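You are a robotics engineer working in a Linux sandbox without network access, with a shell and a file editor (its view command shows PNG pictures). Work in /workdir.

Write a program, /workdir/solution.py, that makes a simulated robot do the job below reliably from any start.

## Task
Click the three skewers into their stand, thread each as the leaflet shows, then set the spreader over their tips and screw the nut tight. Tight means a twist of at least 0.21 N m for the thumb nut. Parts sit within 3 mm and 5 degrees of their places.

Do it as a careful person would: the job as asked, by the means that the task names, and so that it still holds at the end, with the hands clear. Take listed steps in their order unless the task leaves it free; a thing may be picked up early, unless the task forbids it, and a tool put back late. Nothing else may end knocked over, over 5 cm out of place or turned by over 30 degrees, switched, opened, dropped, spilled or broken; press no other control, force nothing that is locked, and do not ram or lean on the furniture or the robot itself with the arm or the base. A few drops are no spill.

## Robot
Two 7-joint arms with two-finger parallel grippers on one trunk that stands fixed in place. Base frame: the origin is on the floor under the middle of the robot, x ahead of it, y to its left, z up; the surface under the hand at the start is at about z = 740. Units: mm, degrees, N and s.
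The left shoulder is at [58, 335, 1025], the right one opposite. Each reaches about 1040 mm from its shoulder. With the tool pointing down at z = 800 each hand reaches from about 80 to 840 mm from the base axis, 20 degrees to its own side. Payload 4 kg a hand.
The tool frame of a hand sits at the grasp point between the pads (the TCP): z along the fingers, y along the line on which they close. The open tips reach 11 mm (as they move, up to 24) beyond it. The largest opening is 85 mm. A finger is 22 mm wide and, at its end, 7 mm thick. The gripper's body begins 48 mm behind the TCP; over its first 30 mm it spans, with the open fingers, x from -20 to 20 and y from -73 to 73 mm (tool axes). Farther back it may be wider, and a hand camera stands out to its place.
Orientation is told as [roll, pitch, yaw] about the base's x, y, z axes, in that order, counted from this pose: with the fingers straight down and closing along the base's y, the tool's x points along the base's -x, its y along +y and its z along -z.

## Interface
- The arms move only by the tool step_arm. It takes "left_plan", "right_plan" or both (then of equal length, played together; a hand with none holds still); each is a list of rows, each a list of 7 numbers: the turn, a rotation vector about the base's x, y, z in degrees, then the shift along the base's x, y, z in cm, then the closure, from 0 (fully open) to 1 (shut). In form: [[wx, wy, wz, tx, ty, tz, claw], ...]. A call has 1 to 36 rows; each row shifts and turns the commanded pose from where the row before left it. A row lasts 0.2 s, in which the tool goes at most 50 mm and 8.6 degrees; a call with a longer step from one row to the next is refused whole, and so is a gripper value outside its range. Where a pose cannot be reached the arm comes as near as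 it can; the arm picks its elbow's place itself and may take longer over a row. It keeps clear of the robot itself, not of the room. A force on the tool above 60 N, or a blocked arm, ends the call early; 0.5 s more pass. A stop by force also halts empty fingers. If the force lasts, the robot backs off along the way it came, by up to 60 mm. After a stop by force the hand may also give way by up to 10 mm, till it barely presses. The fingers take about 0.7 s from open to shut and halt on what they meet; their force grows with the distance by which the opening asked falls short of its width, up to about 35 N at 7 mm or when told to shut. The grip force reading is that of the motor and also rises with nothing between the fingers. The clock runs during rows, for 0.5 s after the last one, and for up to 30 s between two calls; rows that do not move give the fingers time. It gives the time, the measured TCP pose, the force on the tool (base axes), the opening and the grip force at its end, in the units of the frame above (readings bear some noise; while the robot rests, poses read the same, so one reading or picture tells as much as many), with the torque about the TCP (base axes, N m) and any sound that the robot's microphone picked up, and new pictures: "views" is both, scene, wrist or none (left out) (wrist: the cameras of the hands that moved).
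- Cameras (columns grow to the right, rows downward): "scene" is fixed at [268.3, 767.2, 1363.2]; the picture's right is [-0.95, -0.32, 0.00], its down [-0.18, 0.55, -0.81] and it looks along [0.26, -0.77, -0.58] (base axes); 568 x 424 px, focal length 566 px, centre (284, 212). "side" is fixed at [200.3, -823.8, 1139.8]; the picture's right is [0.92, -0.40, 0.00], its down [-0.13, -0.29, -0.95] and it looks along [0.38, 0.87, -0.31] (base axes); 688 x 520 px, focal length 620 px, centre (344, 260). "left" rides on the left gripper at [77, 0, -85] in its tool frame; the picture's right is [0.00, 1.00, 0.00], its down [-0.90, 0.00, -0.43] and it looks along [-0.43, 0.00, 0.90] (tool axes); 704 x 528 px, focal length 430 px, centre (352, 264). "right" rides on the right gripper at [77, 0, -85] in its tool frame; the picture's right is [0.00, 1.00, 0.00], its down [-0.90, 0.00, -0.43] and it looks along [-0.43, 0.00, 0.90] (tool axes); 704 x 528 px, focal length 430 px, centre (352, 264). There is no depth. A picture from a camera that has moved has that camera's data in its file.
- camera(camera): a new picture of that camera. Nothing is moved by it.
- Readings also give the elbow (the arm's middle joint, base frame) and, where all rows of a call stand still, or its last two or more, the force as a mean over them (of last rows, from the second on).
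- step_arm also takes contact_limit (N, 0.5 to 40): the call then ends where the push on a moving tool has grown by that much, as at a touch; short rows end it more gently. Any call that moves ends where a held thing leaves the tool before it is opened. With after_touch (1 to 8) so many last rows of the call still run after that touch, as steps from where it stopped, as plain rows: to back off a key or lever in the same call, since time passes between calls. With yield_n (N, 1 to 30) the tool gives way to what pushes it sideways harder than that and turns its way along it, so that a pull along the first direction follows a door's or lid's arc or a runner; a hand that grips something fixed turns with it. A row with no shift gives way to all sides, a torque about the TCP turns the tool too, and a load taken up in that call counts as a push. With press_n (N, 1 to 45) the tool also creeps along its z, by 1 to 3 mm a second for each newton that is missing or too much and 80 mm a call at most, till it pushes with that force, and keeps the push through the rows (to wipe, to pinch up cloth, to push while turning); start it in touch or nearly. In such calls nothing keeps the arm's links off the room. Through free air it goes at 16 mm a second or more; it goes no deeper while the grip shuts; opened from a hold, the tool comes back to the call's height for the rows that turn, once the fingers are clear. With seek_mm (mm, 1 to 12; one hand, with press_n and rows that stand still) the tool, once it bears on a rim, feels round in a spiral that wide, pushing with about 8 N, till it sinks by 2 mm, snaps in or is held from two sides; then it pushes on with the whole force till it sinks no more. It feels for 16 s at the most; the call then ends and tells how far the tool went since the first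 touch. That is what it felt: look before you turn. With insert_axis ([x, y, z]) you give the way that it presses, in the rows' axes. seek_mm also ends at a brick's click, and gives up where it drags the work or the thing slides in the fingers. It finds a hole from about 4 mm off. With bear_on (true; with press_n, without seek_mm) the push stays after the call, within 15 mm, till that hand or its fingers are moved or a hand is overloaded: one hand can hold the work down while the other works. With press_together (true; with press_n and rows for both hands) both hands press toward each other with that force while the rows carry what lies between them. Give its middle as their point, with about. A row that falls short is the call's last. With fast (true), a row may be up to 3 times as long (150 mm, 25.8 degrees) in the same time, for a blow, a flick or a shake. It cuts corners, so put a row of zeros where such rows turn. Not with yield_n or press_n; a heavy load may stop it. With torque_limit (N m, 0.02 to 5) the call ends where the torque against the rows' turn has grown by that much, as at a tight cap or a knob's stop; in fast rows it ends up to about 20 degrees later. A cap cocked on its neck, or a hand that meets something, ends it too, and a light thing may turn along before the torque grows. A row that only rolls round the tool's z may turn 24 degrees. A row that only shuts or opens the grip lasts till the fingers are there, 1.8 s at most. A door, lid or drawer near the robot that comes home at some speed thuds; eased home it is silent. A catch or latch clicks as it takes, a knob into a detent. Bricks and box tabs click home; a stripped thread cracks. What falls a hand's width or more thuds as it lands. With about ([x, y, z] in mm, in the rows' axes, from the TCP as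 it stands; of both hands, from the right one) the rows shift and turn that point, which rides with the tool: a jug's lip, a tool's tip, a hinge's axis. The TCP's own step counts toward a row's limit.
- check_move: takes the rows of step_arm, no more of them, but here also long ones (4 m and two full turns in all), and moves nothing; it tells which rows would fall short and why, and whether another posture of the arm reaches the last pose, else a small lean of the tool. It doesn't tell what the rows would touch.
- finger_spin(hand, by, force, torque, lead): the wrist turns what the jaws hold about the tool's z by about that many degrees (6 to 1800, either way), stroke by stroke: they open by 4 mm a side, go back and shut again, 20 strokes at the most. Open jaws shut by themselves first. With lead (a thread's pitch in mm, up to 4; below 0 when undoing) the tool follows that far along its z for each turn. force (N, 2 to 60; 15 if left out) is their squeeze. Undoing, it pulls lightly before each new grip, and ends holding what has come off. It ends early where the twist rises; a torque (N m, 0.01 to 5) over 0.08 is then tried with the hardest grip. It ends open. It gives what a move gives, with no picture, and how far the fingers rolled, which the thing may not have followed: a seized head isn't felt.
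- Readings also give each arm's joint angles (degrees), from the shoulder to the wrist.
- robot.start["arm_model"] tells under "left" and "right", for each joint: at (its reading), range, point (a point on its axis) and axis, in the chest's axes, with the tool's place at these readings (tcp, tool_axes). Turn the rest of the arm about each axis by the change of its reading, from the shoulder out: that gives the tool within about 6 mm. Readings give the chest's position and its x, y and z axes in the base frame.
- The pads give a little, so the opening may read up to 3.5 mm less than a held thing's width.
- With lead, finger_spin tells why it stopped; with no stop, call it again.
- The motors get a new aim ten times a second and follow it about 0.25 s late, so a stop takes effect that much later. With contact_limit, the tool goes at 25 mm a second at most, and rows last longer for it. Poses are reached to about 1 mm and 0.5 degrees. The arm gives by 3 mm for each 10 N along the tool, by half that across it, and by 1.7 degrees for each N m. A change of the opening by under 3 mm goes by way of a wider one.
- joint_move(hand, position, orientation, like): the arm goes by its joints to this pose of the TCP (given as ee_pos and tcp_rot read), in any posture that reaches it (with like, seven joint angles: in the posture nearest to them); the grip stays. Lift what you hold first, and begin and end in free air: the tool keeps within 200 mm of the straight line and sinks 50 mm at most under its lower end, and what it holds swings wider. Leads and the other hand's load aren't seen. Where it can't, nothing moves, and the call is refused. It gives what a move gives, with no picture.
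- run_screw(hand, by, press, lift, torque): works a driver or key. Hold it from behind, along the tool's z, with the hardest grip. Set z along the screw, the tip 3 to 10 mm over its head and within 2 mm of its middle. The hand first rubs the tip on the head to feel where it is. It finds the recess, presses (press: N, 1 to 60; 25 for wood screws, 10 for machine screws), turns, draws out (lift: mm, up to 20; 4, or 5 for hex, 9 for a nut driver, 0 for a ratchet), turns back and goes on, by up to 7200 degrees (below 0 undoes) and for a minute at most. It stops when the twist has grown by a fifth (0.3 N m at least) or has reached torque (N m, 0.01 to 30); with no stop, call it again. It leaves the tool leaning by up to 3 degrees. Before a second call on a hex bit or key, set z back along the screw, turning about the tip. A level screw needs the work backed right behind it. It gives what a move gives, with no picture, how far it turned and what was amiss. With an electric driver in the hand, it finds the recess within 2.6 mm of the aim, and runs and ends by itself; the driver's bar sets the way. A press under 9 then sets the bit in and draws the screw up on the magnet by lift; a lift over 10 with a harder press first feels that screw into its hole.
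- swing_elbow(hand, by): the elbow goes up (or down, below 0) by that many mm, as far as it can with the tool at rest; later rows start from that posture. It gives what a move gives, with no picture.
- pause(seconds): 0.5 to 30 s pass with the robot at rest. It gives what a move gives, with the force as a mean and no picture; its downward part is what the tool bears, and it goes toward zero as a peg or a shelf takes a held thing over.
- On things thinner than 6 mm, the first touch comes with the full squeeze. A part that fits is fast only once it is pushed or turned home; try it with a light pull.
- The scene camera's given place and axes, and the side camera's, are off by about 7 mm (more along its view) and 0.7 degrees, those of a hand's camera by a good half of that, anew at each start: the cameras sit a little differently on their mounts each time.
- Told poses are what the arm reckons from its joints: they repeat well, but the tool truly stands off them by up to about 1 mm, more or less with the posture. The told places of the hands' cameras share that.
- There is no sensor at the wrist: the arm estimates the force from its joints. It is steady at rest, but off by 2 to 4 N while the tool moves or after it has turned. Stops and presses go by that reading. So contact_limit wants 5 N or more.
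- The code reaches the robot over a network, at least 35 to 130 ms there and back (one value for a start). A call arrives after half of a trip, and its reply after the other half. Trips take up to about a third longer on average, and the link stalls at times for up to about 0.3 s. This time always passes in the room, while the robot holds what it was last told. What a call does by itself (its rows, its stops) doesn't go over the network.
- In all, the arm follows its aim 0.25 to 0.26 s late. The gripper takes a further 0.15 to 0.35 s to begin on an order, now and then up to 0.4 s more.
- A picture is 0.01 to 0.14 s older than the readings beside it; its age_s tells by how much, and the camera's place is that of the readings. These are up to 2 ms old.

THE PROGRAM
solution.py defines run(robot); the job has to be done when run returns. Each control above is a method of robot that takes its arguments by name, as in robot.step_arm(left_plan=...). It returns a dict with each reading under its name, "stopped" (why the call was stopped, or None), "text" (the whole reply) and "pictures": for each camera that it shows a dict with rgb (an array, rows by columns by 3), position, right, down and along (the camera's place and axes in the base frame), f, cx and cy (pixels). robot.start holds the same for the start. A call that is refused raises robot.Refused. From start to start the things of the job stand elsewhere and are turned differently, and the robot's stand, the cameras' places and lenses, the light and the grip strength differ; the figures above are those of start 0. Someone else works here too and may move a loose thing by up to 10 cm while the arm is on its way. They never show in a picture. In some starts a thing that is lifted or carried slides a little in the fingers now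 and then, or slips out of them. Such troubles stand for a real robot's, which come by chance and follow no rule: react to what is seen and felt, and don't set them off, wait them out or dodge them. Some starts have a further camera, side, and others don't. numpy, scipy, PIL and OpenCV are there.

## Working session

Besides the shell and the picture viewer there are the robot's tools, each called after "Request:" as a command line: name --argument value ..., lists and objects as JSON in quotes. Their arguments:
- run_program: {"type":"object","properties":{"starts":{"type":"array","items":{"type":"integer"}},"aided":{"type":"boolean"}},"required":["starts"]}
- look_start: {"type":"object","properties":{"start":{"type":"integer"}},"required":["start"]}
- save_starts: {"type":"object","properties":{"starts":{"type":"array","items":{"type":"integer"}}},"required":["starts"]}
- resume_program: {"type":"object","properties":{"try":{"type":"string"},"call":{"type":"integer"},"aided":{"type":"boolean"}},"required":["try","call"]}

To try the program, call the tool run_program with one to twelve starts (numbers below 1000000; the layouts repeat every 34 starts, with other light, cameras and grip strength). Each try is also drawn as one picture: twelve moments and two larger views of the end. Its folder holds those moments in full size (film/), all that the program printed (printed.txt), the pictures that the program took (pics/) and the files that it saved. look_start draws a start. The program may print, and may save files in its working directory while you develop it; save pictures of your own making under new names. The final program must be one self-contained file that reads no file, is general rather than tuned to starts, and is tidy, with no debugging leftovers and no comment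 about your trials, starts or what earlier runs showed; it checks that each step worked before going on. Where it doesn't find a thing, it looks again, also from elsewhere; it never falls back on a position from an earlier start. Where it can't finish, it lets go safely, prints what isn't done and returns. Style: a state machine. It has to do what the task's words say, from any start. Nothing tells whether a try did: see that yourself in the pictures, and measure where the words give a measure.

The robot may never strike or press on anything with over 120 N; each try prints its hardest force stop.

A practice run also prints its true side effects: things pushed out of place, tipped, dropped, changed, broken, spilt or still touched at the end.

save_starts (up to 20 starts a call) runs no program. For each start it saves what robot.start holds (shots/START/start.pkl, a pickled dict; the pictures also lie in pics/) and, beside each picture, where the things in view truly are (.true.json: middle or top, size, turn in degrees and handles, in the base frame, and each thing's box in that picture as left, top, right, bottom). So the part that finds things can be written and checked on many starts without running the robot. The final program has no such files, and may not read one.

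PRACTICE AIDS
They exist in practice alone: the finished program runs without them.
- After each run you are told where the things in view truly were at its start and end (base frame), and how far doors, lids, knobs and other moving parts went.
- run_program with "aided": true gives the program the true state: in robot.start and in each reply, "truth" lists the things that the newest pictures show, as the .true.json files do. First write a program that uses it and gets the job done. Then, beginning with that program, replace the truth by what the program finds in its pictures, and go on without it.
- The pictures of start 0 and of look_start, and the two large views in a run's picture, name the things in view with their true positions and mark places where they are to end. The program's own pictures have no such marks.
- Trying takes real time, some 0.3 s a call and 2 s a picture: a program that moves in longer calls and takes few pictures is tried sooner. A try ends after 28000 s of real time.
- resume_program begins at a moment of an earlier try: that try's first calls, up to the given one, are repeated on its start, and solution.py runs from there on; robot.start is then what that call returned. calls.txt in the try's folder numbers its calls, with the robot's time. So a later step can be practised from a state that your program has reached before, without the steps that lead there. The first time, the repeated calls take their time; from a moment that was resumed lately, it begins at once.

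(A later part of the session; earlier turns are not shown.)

Request:
run_program --starts '[402,403,404,405,406,407,408,409,410,411,412,413]' --aided true

```text
start 402: the program ran to its end; ended at 1146 s after 437 calls; force stops 0; side effects: none; picture: runs/020_start402/film.png
truly, at the start (base frame, mm): skewer stand middle [545.0, 2.0, 817.0], turned -1.0 degrees; sausage round middle [402.0, 2.0, 750.0], turned 173.0 degrees; sausage round middle [626.0, 150.0, 756.0], turned -53.0 degrees; sausage round middle [531.0, 212.0, 756.0], turned -61.0 degrees; green pepper square middle [417.0, -59.0, 745.0], turned -133.0 degrees; green pepper square middle [337.0, 244.0, 745.0], turned 149.0 degrees; green pepper square middle [408.0, 134.0, 745.0], turned 69.0 degrees; curled shrimp middle [495.0, -267.0, 747.0], turned -92.0 degrees; curled shrimp middle [562.0, -190.0, 753.0], turned 112.0 degrees; curled shrimp middle [417.0, -145.0, 747.0], turned 157.0 degrees; red onion square middle [567.0, -132.0, 752.0], turned -55.0 degrees; red onion square middle [505.0, -165.0, 752.0], turned -10.0 degrees; red onion square middle [564.0, -311.0, 746.0], turned -138.0 degrees; cherry tomato middle [524.0, 150.0, 758.0], turned 21.0 degrees; cherry tomato middle [731.0, -310.0, 752.0], turned -36.0 degrees; cherry tomato middle [647.0, -286.0, 752.0], turned 75.0 degrees
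truly, at the end (base frame, mm): skewer stand middle [545.0, 2.0, 817.0], turned -1.0 degrees; sausage round middle [499.0, -23.0, 778.0], turned -135.0 degrees; sausage round middle [589.0, -25.0, 778.0], turned -64.0 degrees; sausage round middle [545.0, 55.0, 778.0], turned -86.0 degrees; green pepper square middle [589.0, -25.0, 794.0], turned -123.0 degrees; green pepper square middle [500.0, -24.0, 794.0], turned -151.0 degrees; green pepper square middle [547.0, 55.0, 794.0], turned -3.0 degrees; curled shrimp middle [591.0, -27.0, 806.0], turned -121.0 degrees; curled shrimp middle [497.0, -23.0, 806.0], turned 117.0 degrees; curled shrimp middle [547.0, 57.0, 806.0], turned -3.0 degrees; red onion square middle [499.0, -23.0, 818.0], turned 30.0 degrees; red onion square middle [546.0, 55.0, 818.0], turned 90.0 degrees; red onion square middle [590.0, -25.0, 818.0], turned 149.0 degrees; cherry tomato middle [500.0, -23.0, 836.0], turned 65.0 degrees; cherry tomato middle [546.0, 53.0, 836.0], turned 31.0 degrees; cherry tomato middle [589.0, -25.0, 836.0], turned 80.0 degrees
Setback: the onion left the fingers.
Setback: the tomato left the fingers.
The skewers are threaded, the spreader is on and the nut is tight.

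start 403: the program ran to its end; ended at 1225 s after 439 calls; force stops 0; side effects: none; picture: runs/020_start403/film.png
truly, at the start (base frame, mm): skewer stand middle [639.0, 48.0, 817.0], turned -90.0 degrees; sausage round middle [489.0, 89.0, 750.0], turned 15.0 degrees; sausage round middle [431.0, 120.0, 750.0], turned 107.0 degrees; sausage round middle [455.0, 316.0, 750.0], turned -88.0 degrees; green pepper square middle [558.0, 192.0, 751.0], turned -90.0 degrees; green pepper square middle [613.0, 266.0, 751.0], turned 175.0 degrees; green pepper square middle [688.0, 187.0, 751.0], turned -120.0 degrees; curled shrimp middle [717.0, -228.0, 747.0], turned -85.0 degrees; curled shrimp middle [471.0, 30.0, 747.0], turned 89.0 degrees; curled shrimp middle [805.0, -123.0, 753.0], turned -123.0 degrees; red onion square middle [508.0, -232.0, 746.0], turned 70.0 degrees; red onion square middle [485.0, -70.0, 746.0], turned -142.0 degrees; red onion square middle [774.0, -204.0, 746.0], turned -26.0 degrees; cherry tomato middle [566.0, -161.0, 758.0], turned 14.0 degrees; cherry tomato middle [511.0, -177.0, 752.0], turned -178.0 degrees; cherry tomato middle [806.0, -262.0, 752.0], turned 62.0 degrees
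truly, at the end (base frame, mm): skewer stand middle [639.0, 48.0, 817.0], turned -90.0 degrees; sausage round middle [691.0, 48.0, 778.0], turned -15.0 degrees; sausage round middle [614.0, 93.0, 778.0], turned 112.0 degrees; sausage round middle [612.0, 3.0, 778.0], turned -34.0 degrees; green pepper square middle [613.0, 3.0, 794.0], turned -31.0 degrees; green pepper square middle [614.0, 94.0, 794.0], turned 120.0 degrees; green pepper square middle [692.0, 48.0, 794.0], turned -93.0 degrees; curled shrimp middle [613.0, 96.0, 806.0], turned 29.0 degrees; curled shrimp middle [695.0, 47.0, 806.0], turned -91.0 degrees; curled shrimp middle [612.0, 2.0, 806.0], turned 150.0 degrees; red onion square middle [614.0, 94.0, 818.0], turned 121.0 degrees; red onion square middle [692.0, 48.0, 818.0], turned -92.0 degrees; red onion square middle [613.0, 3.0, 818.0], turned -32.0 degrees; cherry tomato middle [614.0, 93.0, 836.0], turned 33.0 degrees; cherry tomato middle [614.0, 3.0, 836.0], turned -179.0 degrees; cherry tomato middle [691.0, 48.0, 836.0], turned 77.0 degrees
Setback: the shrimp left the fingers.
The skewers are threaded, the spreader is on and the nut is tight.

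start 404: the program ran to its end; ended at 1183 s after 437 calls; force stops 0; side effects: none; picture: runs/020_start404/film.png
truly, at the start (base frame, mm): skewer stand middle [631.0, 0.0, 817.0], turned -90.0 degrees; sausage round middle [521.0, 217.0, 755.0], turned -23.0 degrees; sausage round middle [507.0, 152.0, 750.0], turned -62.0 degrees; sausage round middle [587.0, 221.0, 756.0], turned -150.0 degrees; green pepper square middle [551.0, -120.0, 751.0], turned -63.0 degrees; green pepper square middle [677.0, 196.0, 751.0], turned -90.0 degrees; green pepper square middle [677.0, 134.0, 751.0], turned -81.0 degrees; curled shrimp middle [392.0, -81.0, 747.0], turned 79.0 degrees; curled shrimp middle [442.0, 28.0, 747.0], turned -100.0 degrees; curled shrimp middle [593.0, -177.0, 753.0], turned 168.0 degrees; red onion square middle [567.0, -297.0, 746.0], turned -127.0 degrees; red onion square middle [794.0, -185.0, 752.0], turned 161.0 degrees; red onion square middle [718.0, -201.0, 752.0], turned 86.0 degrees; cherry tomato middle [502.0, 22.0, 752.0], turned 84.0 degrees; cherry tomato middle [814.0, -275.0, 752.0], turned 70.0 degrees; cherry tomato middle [534.0, -220.0, 758.0], turned 36.0 degrees
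truly, at the end (base frame, mm): skewer stand middle [631.0, 0.0, 817.0], turned -90.0 degrees; sausage round middle [605.0, -45.0, 778.0], turned -83.0 degrees; sausage round middle [682.0, -1.0, 778.0], turned -96.0 degrees; sausage round middle [605.0, 46.0, 778.0], turned -147.0 degrees; green pepper square middle [605.0, -45.0, 794.0], turned 60.0 degrees; green pepper square middle [605.0, 46.0, 794.0], turned -153.0 degrees; green pepper square middle [683.0, -1.0, 794.0], turned -89.0 degrees; curled shrimp middle [605.0, 48.0, 806.0], turned 30.0 degrees; curled shrimp middle [685.0, 0.0, 806.0], turned -90.0 degrees; curled shrimp middle [602.0, -46.0, 806.0], turned 149.0 degrees; red onion square middle [684.0, -1.0, 818.0], turned 180.0 degrees; red onion square middle [604.0, -45.0, 818.0], turned -120.0 degrees; red onion square middle [605.0, 46.0, 818.0], turned -153.0 degrees; cherry tomato middle [683.0, 1.0, 836.0], turned 11.0 degrees; cherry tomato middle [605.0, 45.0, 836.0], turned 70.0 degrees; cherry tomato middle [605.0, -45.0, 836.0], turned 34.0 degrees
The skewers are threaded, the spreader is on and the nut is tight.

start 405: the program ran to its end; ended at 1153 s after 423 calls; force stops 0; side effects: none; picture: runs/020_start405/film.png
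truly, at the start (base frame, mm): skewer stand middle [631.0, 50.0, 817.0], turned -90.0 degrees; sausage round middle [551.0, 285.0, 756.0], turned -95.0 degrees; sausage round middle [478.0, 335.0, 750.0], turned -70.0 degrees; sausage round middle [509.0, 167.0, 755.0], turned -106.0 degrees; green pepper square middle [439.0, 185.0, 745.0], turned 122.0 degrees; green pepper square middle [635.0, 271.0, 751.0], turned 10.0 degrees; green pepper square middle [601.0, 195.0, 751.0], turned 70.0 degrees; curled shrimp middle [748.0, -298.0, 747.0], turned 67.0 degrees; curled shrimp middle [443.0, 84.0, 747.0], turned -156.0 degrees; curled shrimp middle [515.0, -88.0, 750.0], turned -171.0 degrees; red onion square middle [639.0, -161.0, 752.0], turned -7.0 degrees; red onion square middle [533.0, -144.0, 752.0], turned -98.0 degrees; red onion square middle [637.0, -237.0, 746.0], turned 73.0 degrees; cherry tomato middle [555.0, -228.0, 752.0], turned 149.0 degrees; cherry tomato middle [805.0, -131.0, 758.0], turned -105.0 degrees; cherry tomato middle [689.0, -123.0, 758.0], turned -170.0 degrees
truly, at the end (base frame, mm): skewer stand middle [631.0, 50.0, 817.0], turned -90.0 degrees; sausage round middle [604.0, 6.0, 778.0], turned -105.0 degrees; sausage round middle [605.0, 96.0, 778.0], turned -65.0 degrees; sausage round middle [682.0, 49.0, 778.0], turned -116.0 degrees; green pepper square middle [605.0, 94.0, 794.0], turned 30.0 degrees; green pepper square middle [605.0, 7.0, 794.0], turned -33.0 degrees; green pepper square middle [682.0, 50.0, 794.0], turned 89.0 degrees; curled shrimp middle [605.0, 97.0, 806.0], turned 27.0 degrees; curled shrimp middle [684.0, 49.0, 806.0], turned -91.0 degrees; curled shrimp middle [602.0, 3.0, 806.0],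 turned 149.0 degrees; red onion square middle [605.0, 96.0, 818.0], turned -62.0 degrees; red onion square middle [683.0, 49.0, 818.0], turned 1.0 degrees; red onion square middle [604.0, 5.0, 817.0], turned 149.0 degrees; cherry tomato middle [605.0, 95.0, 836.0], turned -179.0 degrees; cherry tomato middle [605.0, 5.0, 836.0], turned -74.0 degrees; cherry tomato middle [683.0, 49.0, 836.0], turned 161.0 degrees
Setback: the fingers did not get hold of the shrimp.
Setback: the fingers did not get hold of the shrimp.
The skewers are threaded, the spreader is on and the nut is tight.

start 406: the program ran to its end; ended at 1127 s after 422 calls; force stops 0; side effects: none; picture: runs/020_start406/film.png
truly, at the start (base frame, mm): skewer stand middle [585.0, 95.0, 817.0], turned -90.0 degrees; sausage round middle [506.0, 322.0, 755.0], turned 112.0 degrees; sausage round middle [386.0, 306.0, 750.0], turned -11.0 degrees; sausage round middle [386.0, 121.0, 750.0], turned -104.0 degrees; green pepper square middle [521.0, 238.0, 751.0], turned 172.0 degrees; green pepper square middle [612.0, 295.0, 751.0], turned -87.0 degrees; green pepper square middle [615.0, 233.0, 751.0], turned -78.0 degrees; curled shrimp middle [507.0, -215.0, 747.0], turned -177.0 degrees; curled shrimp middle [370.0, -97.0, 747.0], turned -129.0 degrees; curled shrimp middle [447.0, 49.0, 747.0], turned -81.0 degrees; red onion square middle [425.0, 177.0, 746.0], turned 83.0 degrees; red onion square middle [366.0, -16.0, 746.0], turned -3.0 degrees; red onion square middle [564.0, -95.0, 752.0], turned -169.0 degrees; cherry tomato middle [507.0, -40.0, 758.0], turned 31.0 degrees; cherry tomato middle [647.0, -196.0, 752.0], turned -101.0 degrees; cherry tomato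 middle [669.0, -146.0, 754.0], turned 0.0 degrees
truly, at the end (base frame, mm): skewer stand middle [585.0, 95.0, 817.0], turned -90.0 degrees; sausage round middle [559.0, 50.0, 778.0], turned 112.0 degrees; sausage round middle [559.0, 140.0, 778.0], turned -13.0 degrees; sausage round middle [637.0, 95.0, 778.0], turned -107.0 degrees; green pepper square middle [560.0, 50.0, 794.0], turned -120.0 degrees; green pepper square middle [638.0, 95.0, 794.0], turned -75.0 degrees; green pepper square middle [560.0, 140.0, 794.0], turned -150.0 degrees; curled shrimp middle [556.0, 49.0, 806.0], turned 149.0 degrees; curled shrimp middle [558.0, 142.0, 806.0], turned 30.0 degrees; curled shrimp middle [640.0, 93.0, 806.0], turned -89.0 degrees; red onion square middle [638.0, 95.0, 818.0], turned 89.0 degrees; red onion square middle [559.0, 141.0, 818.0], turned -63.0 degrees; red onion square middle [558.0, 50.0, 818.0], turned -120.0 degrees; cherry tomato middle [636.0, 95.0, 836.0], turned 77.0 degrees; cherry tomato middle [559.0, 51.0, 836.0], turned -40.0 degrees; cherry tomato middle [559.0, 140.0, 836.0], turned -133.0 degrees
The skewers are threaded, the spreader is on and the nut is tight.

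start 407: the program ran to its end; ended at 1021 s after 368 calls; force stops 0; side effects: none; picture: runs/020_start407/film.png
truly, at the start (base frame, mm): skewer stand middle [581.0, 0.0, 817.0], turned -90.0 degrees; sausage round middle [635.0, 175.0, 756.0], turned 46.0 degrees; sausage round middle [421.0, -32.0, 750.0], turned 110.0 degrees; sausage round middle [396.0, 72.0, 750.0], turned -36.0 degrees; green pepper square middle [572.0, 190.0, 751.0], turned -89.0 degrees; green pepper square middle [430.0, 234.0, 745.0], turned -3.0 degrees; green pepper square middle [313.0, 55.0, 745.0], turned 39.0 degrees; curled shrimp middle [617.0, -134.0, 753.0], turned 69.0 degrees; curled shrimp middle [510.0, -294.0, 747.0], turned -96.0 degrees; curled shrimp middle [420.0, -102.0, 747.0], turned -167.0 degrees; red onion square middle [422.0, -216.0, 746.0], turned -25.0 degrees; red onion square middle [813.0, -298.0, 746.0], turned 160.0 degrees; red onion square middle [529.0, 117.0, 752.0], turned -77.0 degrees; cherry tomato middle [504.0, -186.0, 758.0], turned -9.0 degrees; cherry tomato middle [674.0, -246.0, 754.0], turned -2.0 degrees; cherry tomato middle [671.0, -298.0, 752.0], turned 173.0 degrees
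truly, at the end (base frame, mm): skewer stand middle [581.0, 0.0, 817.0], turned -90.0 degrees; sausage round middle [555.0, 45.0, 778.0], turned 7.0 degrees; sausage round middle [632.0, 0.0, 778.0], turned 108.0 degrees; sausage round middle [555.0, -44.0, 778.0], turned -146.0 degrees; green pepper square middle [633.0, 1.0, 794.0], turned -91.0 degrees; green pepper square middle [555.0, 46.0, 794.0], turned -59.0 degrees; green pepper square middle [554.0, -45.0, 794.0], turned 59.0 degrees; curled shrimp middle [552.0, -47.0, 806.0], turned 150.0 degrees; curled shrimp middle [555.0, 47.0, 806.0], turned 30.0 degrees; curled shrimp middle [635.0, -1.0, 806.0], turned -90.0 degrees; red onion square middle [555.0, 46.0, 818.0], turned 120.0 degrees; red onion square middle [633.0, -1.0, 818.0], turned 179.0 degrees; red onion square middle [555.0, -44.0, 817.0], turned -121.0 degrees; cherry tomato middle [555.0, -45.0, 836.0], turned -11.0 degrees; cherry tomato middle [633.0, 1.0, 836.0], turned 117.0 degrees; cherry tomato middle [555.0, 45.0, 836.0], turned -144.0 degrees
The skewers are threaded, the spreader is on and the nut is tight.

start 408: the program ran to its end; ended at 1030 s after 379 calls; force stops 0; side effects: none; picture: runs/020_start408/film.png
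truly, at the start (base frame, mm): skewer stand middle [581.0, 50.0, 817.0], turned -90.0 degrees; sausage round middle [362.0, 175.0, 750.0], turned 7.0 degrees; sausage round middle [429.0, -69.0, 750.0], turned -59.0 degrees; sausage round middle [504.0, 235.0, 756.0], turned -27.0 degrees; green pepper square middle [443.0, 122.0, 745.0], turned -179.0 degrees; green pepper square middle [621.0, 192.0, 751.0], turned 79.0 degrees; green pepper square middle [400.0, 285.0, 745.0], turned 18.0 degrees; curled shrimp middle [313.0, -33.0, 747.0], turned -19.0 degrees; curled shrimp middle [613.0, -137.0, 753.0], turned -61.0 degrees; curled shrimp middle [427.0, 52.0, 747.0], turned 80.0 degrees; red onion square middle [817.0, -274.0, 746.0], turned 115.0 degrees; red onion square middle [487.0, -213.0, 746.0], turned 22.0 degrees; red onion square middle [511.0, -69.0, 752.0], turned 30.0 degrees; cherry tomato middle [715.0, -137.0, 758.0], turned 69.0 degrees; cherry tomato middle [397.0, -134.0, 752.0], turned 64.0 degrees; cherry tomato middle [699.0, -71.0, 758.0], turned -81.0 degrees
truly, at the end (base frame, mm): skewer stand middle [581.0, 50.0, 817.0], turned -90.0 degrees; sausage round middle [554.0, 96.0, 778.0], turned 1.0 degrees; sausage round middle [555.0, 5.0, 778.0], turned 33.0 degrees; sausage round middle [632.0, 50.0, 778.0], turned 1.0 degrees; green pepper square middle [554.0, 4.0, 794.0], turned 151.0 degrees; green pepper square middle [633.0, 50.0, 794.0], turned 88.0 degrees; green pepper square middle [555.0, 95.0, 794.0], turned -60.0 degrees; curled shrimp middle [553.0, 4.0, 806.0], turned 149.0 degrees; curled shrimp middle [634.0, 49.0, 806.0], turned -91.0 degrees; curled shrimp middle [554.0, 98.0, 806.0], turned 32.0 degrees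; red onion square middle [634.0, 50.0, 818.0], turned 88.0 degrees; red onion square middle [555.0, 96.0, 818.0], turned 29.0 degrees; red onion square middle [554.0, 5.0, 818.0], turned 150.0 degrees; cherry tomato middle [555.0, 95.0, 836.0], turned 145.0 degrees; cherry tomato middle [556.0, 5.0, 836.0], turned 64.0 degrees; cherry tomato middle [633.0, 51.0, 836.0], turned -110.0 degrees
The skewers are threaded, the spreader is on and the nut is tight.

start 409: the program ran to its end; ended at 987 s after 354 calls; force stops 0; side effects: none; picture: runs/020_start409/film.png
truly, at the start (base frame, mm): skewer stand middle [631.0, 50.0, 817.0], turned -90.0 degrees; sausage round middle [613.0, 185.0, 756.0], turned -173.0 degrees; sausage round middle [589.0, 277.0, 755.0], turned 119.0 degrees; sausage round middle [467.0, 209.0, 750.0], turned 177.0 degrees; green pepper square middle [454.0, 75.0, 745.0], turned 99.0 degrees; green pepper square middle [487.0, 325.0, 745.0], turned -70.0 degrees; green pepper square middle [677.0, 184.0, 751.0], turned -81.0 degrees; curled shrimp middle [582.0, -219.0, 747.0], turned 29.0 degrees; curled shrimp middle [649.0, -235.0, 747.0], turned 66.0 degrees; curled shrimp middle [554.0, -97.0, 753.0], turned -92.0 degrees; red onion square middle [792.0, -269.0, 746.0], turned -35.0 degrees; red onion square middle [505.0, -277.0, 746.0], turned -107.0 degrees; red onion square middle [464.0, -145.0, 746.0], turned 166.0 degrees; cherry tomato middle [720.0, -208.0, 752.0], turned -177.0 degrees; cherry tomato middle [455.0, 5.0, 752.0], turned 143.0 degrees; cherry tomato middle [630.0, -70.0, 758.0], turned 52.0 degrees
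truly, at the end (base frame, mm): skewer stand middle [631.0, 50.0, 817.0], turned -90.0 degrees; sausage round middle [682.0, 49.0, 778.0], turned -172.0 degrees; sausage round middle [604.0, 5.0, 778.0], turned 45.0 degrees; sausage round middle [605.0, 94.0, 778.0], turned 179.0 degrees; green pepper square middle [606.0, 95.0, 794.0], turned 32.0 degrees; green pepper square middle [605.0, 5.0, 794.0], turned -31.0 degrees; green pepper square middle [683.0, 48.0, 794.0], turned -91.0 degrees; curled shrimp middle [602.0, 4.0, 806.0], turned 150.0 degrees; curled shrimp middle [606.0, 96.0, 806.0], turned 29.0 degrees; curled shrimp middle [685.0, 49.0, 806.0], turned -91.0 degrees; red onion square middle [606.0, 96.0, 818.0], turned 119.0 degrees; red onion square middle [604.0, 5.0, 818.0], turned -119.0 degrees; red onion square middle [684.0, 49.0, 818.0], turned -92.0 degrees; cherry tomato middle [605.0, 94.0, 836.0], turned -117.0 degrees; cherry tomato middle [605.0, 4.0, 836.0], turned 143.0 degrees; cherry tomato middle [683.0, 49.0, 836.0], turned 18.0 degrees
The skewers are threaded, the spreader is on and the nut is tight.

start 410: the program ran to its end; ended at 1102 s after 405 calls; force stops 0; side effects: none; picture: runs/020_start410/film.png
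truly, at the start (base frame, mm): skewer stand middle [591.0, 103.0, 817.0], turned -88.0 degrees; sausage round middle [501.0, 329.0, 755.0], turned -21.0 degrees; sausage round middle [581.0, 293.0, 756.0], turned 168.0 degrees; sausage round middle [460.0, 84.0, 750.0], turned 4.0 degrees; green pepper square middle [635.0, 261.0, 751.0], turned 74.0 degrees; green pepper square middle [341.0, 308.0, 745.0], turned 40.0 degrees; green pepper square middle [428.0, 349.0, 745.0], turned 100.0 degrees; curled shrimp middle [417.0, 31.0, 747.0], turned -2.0 degrees; curled shrimp middle [616.0, -31.0, 753.0], turned 61.0 degrees; curled shrimp middle [765.0, -201.0, 747.0], turned 114.0 degrees; red onion square middle [603.0, -102.0, 752.0], turned -75.0 degrees; red onion square middle [615.0, -190.0, 746.0], turned 145.0 degrees; red onion square middle [488.0, -163.0, 746.0], turned -77.0 degrees; cherry tomato middle [698.0, -84.0, 758.0], turned -94.0 degrees; cherry tomato middle [521.0, -37.0, 758.0], turned 175.0 degrees; cherry tomato middle [720.0, -31.0, 758.0], turned -162.0 degrees
truly, at the end (base frame, mm): skewer stand middle [591.0, 102.0, 817.0], turned -88.0 degrees; sausage round middle [565.0, 57.0, 778.0], turned -87.0 degrees; sausage round middle [644.0, 104.0, 778.0], turned 165.0 degrees; sausage round middle [563.0, 147.0, 778.0], turned 3.0 degrees; green pepper square middle [644.0, 105.0, 794.0], turned 91.0 degrees; green pepper square middle [567.0, 56.0, 794.0], turned -29.0 degrees; green pepper square middle [563.0, 148.0, 794.0], turned 31.0 degrees; curled shrimp middle [646.0, 103.0, 806.0], turned -89.0 degrees; curled shrimp middle [564.0, 149.0, 806.0], turned 31.0 degrees; curled shrimp middle [563.0, 54.0, 806.0], turned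 151.0 degrees; red onion square middle [644.0, 104.0, 818.0], turned 2.0 degrees; red onion square middle [566.0, 57.0, 817.0], turned -117.0 degrees; red onion square middle [563.0, 148.0, 818.0], turned -57.0 degrees; cherry tomato middle [567.0, 57.0, 836.0], turned -62.0 degrees; cherry tomato middle [643.0, 104.0, 836.0], turned -138.0 degrees; cherry tomato middle [563.0, 146.0, 836.0], turned -160.0 degrees
Setback: the shrimp is not where it was seen.
The skewers are threaded, the spreader is on and the nut is tight.

start 411: the program ran to its end; ended at 1113 s after 394 calls; force stops 0; side effects: none; picture: runs/020_start411/film.png
truly, at the start (base frame, mm): skewer stand middle [631.0, 100.0, 817.0], turned -90.0 degrees; sausage round middle [618.0, 243.0, 756.0], turned -67.0 degrees; sausage round middle [397.0, 168.0, 750.0], turned -164.0 degrees; sausage round middle [605.0, 298.0, 756.0], turned -2.0 degrees; green pepper square middle [478.0, 306.0, 745.0], turned 167.0 degrees; green pepper square middle [677.0, 296.0, 751.0], turned -90.0 degrees; green pepper square middle [470.0, 177.0, 745.0], turned 113.0 degrees; curled shrimp middle [400.0, -75.0, 747.0], turned 141.0 degrees; curled shrimp middle [555.0, -19.0, 753.0], turned 86.0 degrees; curled shrimp middle [430.0, 23.0, 747.0], turned -167.0 degrees; red onion square middle [679.0, -188.0, 746.0], turned 29.0 degrees; red onion square middle [765.0, -199.0, 746.0], turned 160.0 degrees; red onion square middle [553.0, -101.0, 752.0], turned -26.0 degrees; cherry tomato middle [747.0, -68.0, 758.0], turned 2.0 degrees; cherry tomato middle [471.0, -60.0, 752.0], turned 153.0 degrees; cherry tomato middle [819.0, -211.0, 752.0], turned 127.0 degrees
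truly, at the end (base frame, mm): skewer stand middle [631.0, 100.0, 817.0], turned -90.0 degrees; sausage round middle [604.0, 145.0, 778.0], turned -65.0 degrees; sausage round middle [605.0, 55.0, 778.0], turned -118.0 degrees; sausage round middle [683.0, 100.0, 778.0], turned 2.0 degrees; green pepper square middle [605.0, 146.0, 794.0], turned 120.0 degrees; green pepper square middle [683.0, 99.0, 794.0], turned -93.0 degrees; green pepper square middle [605.0, 55.0, 794.0], turned -118.0 degrees; curled shrimp middle [685.0, 99.0, 806.0], turned -91.0 degrees; curled shrimp middle [605.0, 147.0, 806.0], turned 30.0 degrees; curled shrimp middle [604.0, 54.0, 806.0], turned 149.0 degrees; red onion square middle [605.0, 145.0, 818.0], turned 29.0 degrees; red onion square middle [605.0, 55.0, 818.0], turned -119.0 degrees; red onion square middle [684.0, 99.0, 818.0], turned 89.0 degrees; cherry tomato middle [605.0, 144.0, 836.0], turned -27.0 degrees; cherry tomato middle [683.0, 100.0, 836.0], turned -144.0 degrees; cherry tomato middle [605.0, 55.0, 836.0], turned -146.0 degrees
Setback: the spreader left the fingers.
Setback: the left arm was stopped: stopped in row 1 (left hand): the held thing left the tool; the commanded pose is now the measured one.
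The skewers are threaded, the spreader is on and the nut is tight.

start 412: the program ran to its end; ended at 1057 s after 385 calls; force stops 0; side effects: none; picture: runs/020_start412/film.png
truly, at the start (base frame, mm): skewer stand middle [631.0, 100.0, 817.0], turned -90.0 degrees; sausage round middle [428.0, 170.0, 750.0], turned -98.0 degrees; sausage round middle [609.0, 221.0, 756.0], turned 37.0 degrees; sausage round middle [532.0, 334.0, 754.0], turned 76.0 degrees; green pepper square middle [628.0, 315.0, 751.0], turned -112.0 degrees; green pepper square middle [685.0, 329.0, 749.0], turned 73.0 degrees; green pepper square middle [455.0, 311.0, 745.0], turned 160.0 degrees; curled shrimp middle [708.0, -62.0, 753.0], turned 22.0 degrees; curled shrimp middle [622.0, -206.0, 747.0], turned -96.0 degrees; curled shrimp middle [487.0, -123.0, 747.0], turned -82.0 degrees; red onion square middle [674.0, 225.0, 752.0], turned 152.0 degrees; red onion square middle [484.0, 50.0, 746.0], turned 63.0 degrees; red onion square middle [457.0, -27.0, 746.0], turned -147.0 degrees; cherry tomato middle [417.0, 70.0, 752.0], turned 54.0 degrees; cherry tomato middle [554.0, -96.0, 758.0], turned 125.0 degrees; cherry tomato middle [741.0, -173.0, 752.0], turned 38.0 degrees
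truly, at the end (base frame, mm): skewer stand middle [631.0, 100.0, 817.0], turned -90.0 degrees; sausage round middle [605.0, 55.0, 778.0], turned -88.0 degrees; sausage round middle [605.0, 145.0, 778.0], turned 46.0 degrees; sausage round middle [684.0, 101.0, 778.0], turned 45.0 degrees; green pepper square middle [683.0, 100.0, 794.0], turned -92.0 degrees; green pepper square middle [605.0, 55.0, 794.0], turned 63.0 degrees; green pepper square middle [605.0, 146.0, 794.0], turned 121.0 degrees; curled shrimp middle [603.0, 149.0, 806.0], turned 32.0 degrees; curled shrimp middle [603.0, 54.0, 806.0], turned 149.0 degrees; curled shrimp middle [684.0, 99.0, 806.0], turned -92.0 degrees; red onion square middle [684.0, 100.0, 818.0], turned -179.0 degrees; red onion square middle [605.0, 145.0, 817.0], turned 29.0 degrees; red onion square middle [605.0, 56.0, 818.0], turned -122.0 degrees; cherry tomato middle [605.0, 145.0, 836.0], turned 54.0 degrees; cherry tomato middle [682.0, 101.0, 836.0], turned -174.0 degrees; cherry tomato middle [605.0, 56.0, 836.0], turned 68.0 degrees
The skewers are threaded, the spreader is on and the nut is tight.

start 413: the program ran to its end; ended at 1241 s after 471 calls; force stops 0; side effects: none; picture: runs/020_start413/film.png
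truly, at the start (base frame, mm): skewer stand middle [641.0, 50.0, 817.0], turned -95.0 degrees; sausage round middle [441.0, 11.0, 750.0], turned -171.0 degrees; sausage round middle [441.0, 234.0, 750.0], turned -126.0 degrees; sausage round middle [576.0, 174.0, 756.0], turned -90.0 degrees; green pepper square middle [598.0, -144.0, 751.0], turned -16.0 degrees; green pepper square middle [677.0, 246.0, 751.0], turned -90.0 degrees; green pepper square middle [633.0, 189.0, 751.0], turned -176.0 degrees; curled shrimp middle [528.0, -108.0, 752.0], turned -132.0 degrees; curled shrimp middle [793.0, -257.0, 747.0], turned 163.0 degrees; curled shrimp middle [513.0, -43.0, 747.0], turned -98.0 degrees; red onion square middle [684.0, -127.0, 752.0], turned 51.0 degrees; red onion square middle [437.0, 79.0, 746.0], turned 154.0 degrees; red onion square middle [518.0, -214.0, 746.0], turned -157.0 degrees; cherry tomato middle [718.0, -257.0, 752.0], turned -172.0 degrees; cherry tomato middle [629.0, -241.0, 752.0], turned -131.0 degrees; cherry tomato middle [807.0, -170.0, 758.0], turned 164.0 degrees
truly, at the end (base frame, mm): skewer stand middle [640.0, 50.0, 817.0], turned -95.0 degrees; sausage round middle [693.0, 46.0, 778.0], turned 172.0 degrees; sausage round middle [610.0, 7.0, 778.0], turned -156.0 degrees; sausage round middle [618.0, 97.0, 778.0], turned -94.0 degrees; green pepper square middle [610.0, 7.0, 794.0], turned 53.0 degrees; green pepper square middle [693.0, 47.0, 794.0], turned -98.0 degrees; green pepper square middle [618.0, 97.0, 794.0], turned 104.0 degrees; curled shrimp middle [609.0, 4.0, 806.0], turned 142.0 degrees; curled shrimp middle [618.0, 99.0, 806.0], turned 24.0 degrees; curled shrimp middle [694.0, 45.0, 806.0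], turned -100.0 degrees; red onion square middle [619.0, 98.0, 818.0], turned 23.0 degrees; red onion square middle [692.0, 45.0, 818.0], turned 173.0 degrees; red onion square middle [611.0, 7.0, 817.0], turned -124.0 degrees; cherry tomato middle [692.0, 46.0, 836.0], turned 168.0 degrees; cherry tomato middle [618.0, 97.0, 836.0], turned -105.0 degrees; cherry tomato middle [611.0, 8.0, 836.0], turned 161.0 degrees
Setback: the fingers did not get hold of the sausage.
The skewers are threaded, the spreader is on and the nut is tight.
```

```bash
cd /workdir; ls; ls dev | head -150; ls src src_v7; cd dev; python t94.py 020 | head -120
```

```text
build.sh
dev
pics
runs
shots
solution.py
src
src_v0
src_v1
src_v2
src_v3
src_v4
src_v5
src_v6
src_v7
start0
view
ba.py
ba0.pkl
cache
cal1.py
cal2.py
cal3.py
cal_ba.pkl
col.py
devtail.py
drops.py
ds.py
dset.py
e1.py
e10.py
e11.py
e12.py
e13.py
e14.py
e15.py
e16.py
e17.py
e18.py
e19.py
e2.py
e20.py
e21.py
e22.py
e23.py
e24.py
e25.py
e26.py
e27.py
e28.py
e29.py
e3.py
e30.py
e31.py
e32.py
e33.py
e4.py
e5.py
e6.py
e7.py
e8.py
e9.py
ed.py
endsheet.py
exp_tip.py
fin.py
final_019.py
geo.py
leaf.py
lg.sh
lg2.sh
lib0.py
meas.py
mock.py
mont.py
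p2_with_ba.py
pads.py
rod.py
rr.py
sheet.py
shr.pkl
sol.py
sol_.py
t1.py
t10.py
t11.py
t12.py
t13.py
t14.py
t15.py
t16.py
t17.py
t18.py
t19.py
t2.py
t20.py
t21.py
t22.py
t23.py
t24.py
t25.py
t26.py
t27.py
t28.py
t29.py
t3.py
t30.py
t31.py
t32.py
t33.py
t34.py
t35.py
t36.py
t37.py
t38.py
t39.py
t4.py
t40.py
t41.py
t42.py
t43.py
t44.py
t45.py
t46.py
t47.py
t48.py
t49.py
t5.py
t50.py
t51.py
t52.py
t53.py
t54.py
t55.py
t56.py
t57.py
t58.py
t59.py
t6.py
t60.py
t61.py
t62.py
t63.py
t64.py
t7.py
t70.py
t71.py
t72.py
t73.py
t74.py
t75.py
t76.py
t77.py
t78.py
t79.py
t8.py
t80.py
t81.py
t82.py
t83.py
t84.py
t85.py
t86.py
t87.py
t88.py
t89.py
t9.py
src:
p1.py
p2.py
p3.py
p4.py
p5.py
p6.py

src_v7:
p1.py
p2.py
p3.py
p4.py
p5.py
p6.py
402 shrimp 2 -5@thr3:shr +1@str5:shr +13@str6:shr
402 shrimp 0 -2@thr3:shr -1@str6:shr -11@str7:shr
403 pepper 0 -1@str5:pep= -11@str6:pep= -1@str6:shr=
403 shrimp 0 -1@str5:shr= -11@str6:shr=
403 shrimp 1 -3@thr3:shr= +9@str7:shr=
404 pepper 0 -7@str5:pep= -11@str6:pep= -5@str5:pep= +6@str6:pep= -10@str5:pep= +6@str6:pep= -1@str7:pep= +1@str6:pep= +11@str7:pep=
404 pepper 1 -10@str6:pep= -1@str5:shr= -2@str6:shr=
404 shrimp 1 -1@thr3:shr= -9@str6:shr=
404 shrimp 2 +8@str6:shr= -1@tig1:nut
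404 onion 2 -11@str6:oni= -1@tig1:nut
405 onion 1 +7@str6:oni= +1@str7:oni= -1@thr2:tom= +1@thr2:tom
406 pepper 0 +3@str5:shr= +3@str6:shr= -1@str6:shr= +12@str6:shr=
406 pepper 1 +9@str6:pep= +1@thr2:shr= -1@sta1:nut
406 shrimp 0 -1@thr3:shr= +2@str5:shr= +7@str6:shr= -14@str6:shr= +1@str7:shr= +12@str6:shr=
406 shrimp 2 -1@thr3:shr= -6@str6:shr= -1@str6:oni=
406 onion 2 +1@thr3:oni= -13@str6:oni=
408 pepper 2 +8@str6:pep= +1@thr2:shr=
408 onion 2 +1@thr3:oni= +9@str6:oni= -1@str7:oni= +1@set2:spr
410 shrimp 0 -1@thr3:shr= -7@str6:shr= -2@str6:oni= +1@tig1:nut
410 onion 0 +1@thr3:oni= -13@str6:oni=
411 shrimp 2 -1@thr3:shr= +7@str7:shr=
412 pepper 1 +1@thr3:pep= -7@str6:pep= -1@str7:pep= +2@str6:oni=
412 onion 1 +11@str6:oni= -1@tig1:nut
413 pepper 1 +2@thr2:pep= -4@str6:pep= -2@str7:shr= -8@str6:shr=
413 pepper 2 +7@str6:pep= -2@str6:oni=
413 shrimp 0 +2@thr3:shr= -11@str6:shr= -1@str7:shr= +1@str5:oni= -4@str6:oni=
413 shrimp 1 -1@thr2:shr= -30@str7:shr= -16@str6:shr= +1@tig1:nut
413 shrimp 2 -2@thr2:shr= -3@str6:oni=
413 onion 2 +1@thr3:oni= -13@str6:oni=
('shrimp', 'str6:shr=') 13 sum -21 ss 1745
('pepper', 'str6:pep=') 11 sum -6 ss 674
('onion', 'str6:oni=') 9 sum -29 ss 899
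('shrimp', 'str7:shr=') 5 sum -14 ss 1032
('shrimp', 'thr2:shr=') 20 sum -47 ss 637
('pepper', 'str6:shr=') 9 sum 5 ss 229
('pepper', 'str5:pep=') 4 sum -23 ss 175
('pepper', 'str7:pep=') 3 sum 9 ss 123
('shrimp', 'str6:shr') 2 sum 12 ss 170
('shrimp', 'str7:shr') 1 sum -11 ss 121
('pepper', 'thr2:pep=') 11 sum 6 ss 36
('shrimp', 'str6:oni=') 6 sum -7 ss 35
('shrimp', 'thr3:shr') 2 sum -7 ss 29
('shrimp', 'thr3:shr=') 7 sum -6 ss 18
```

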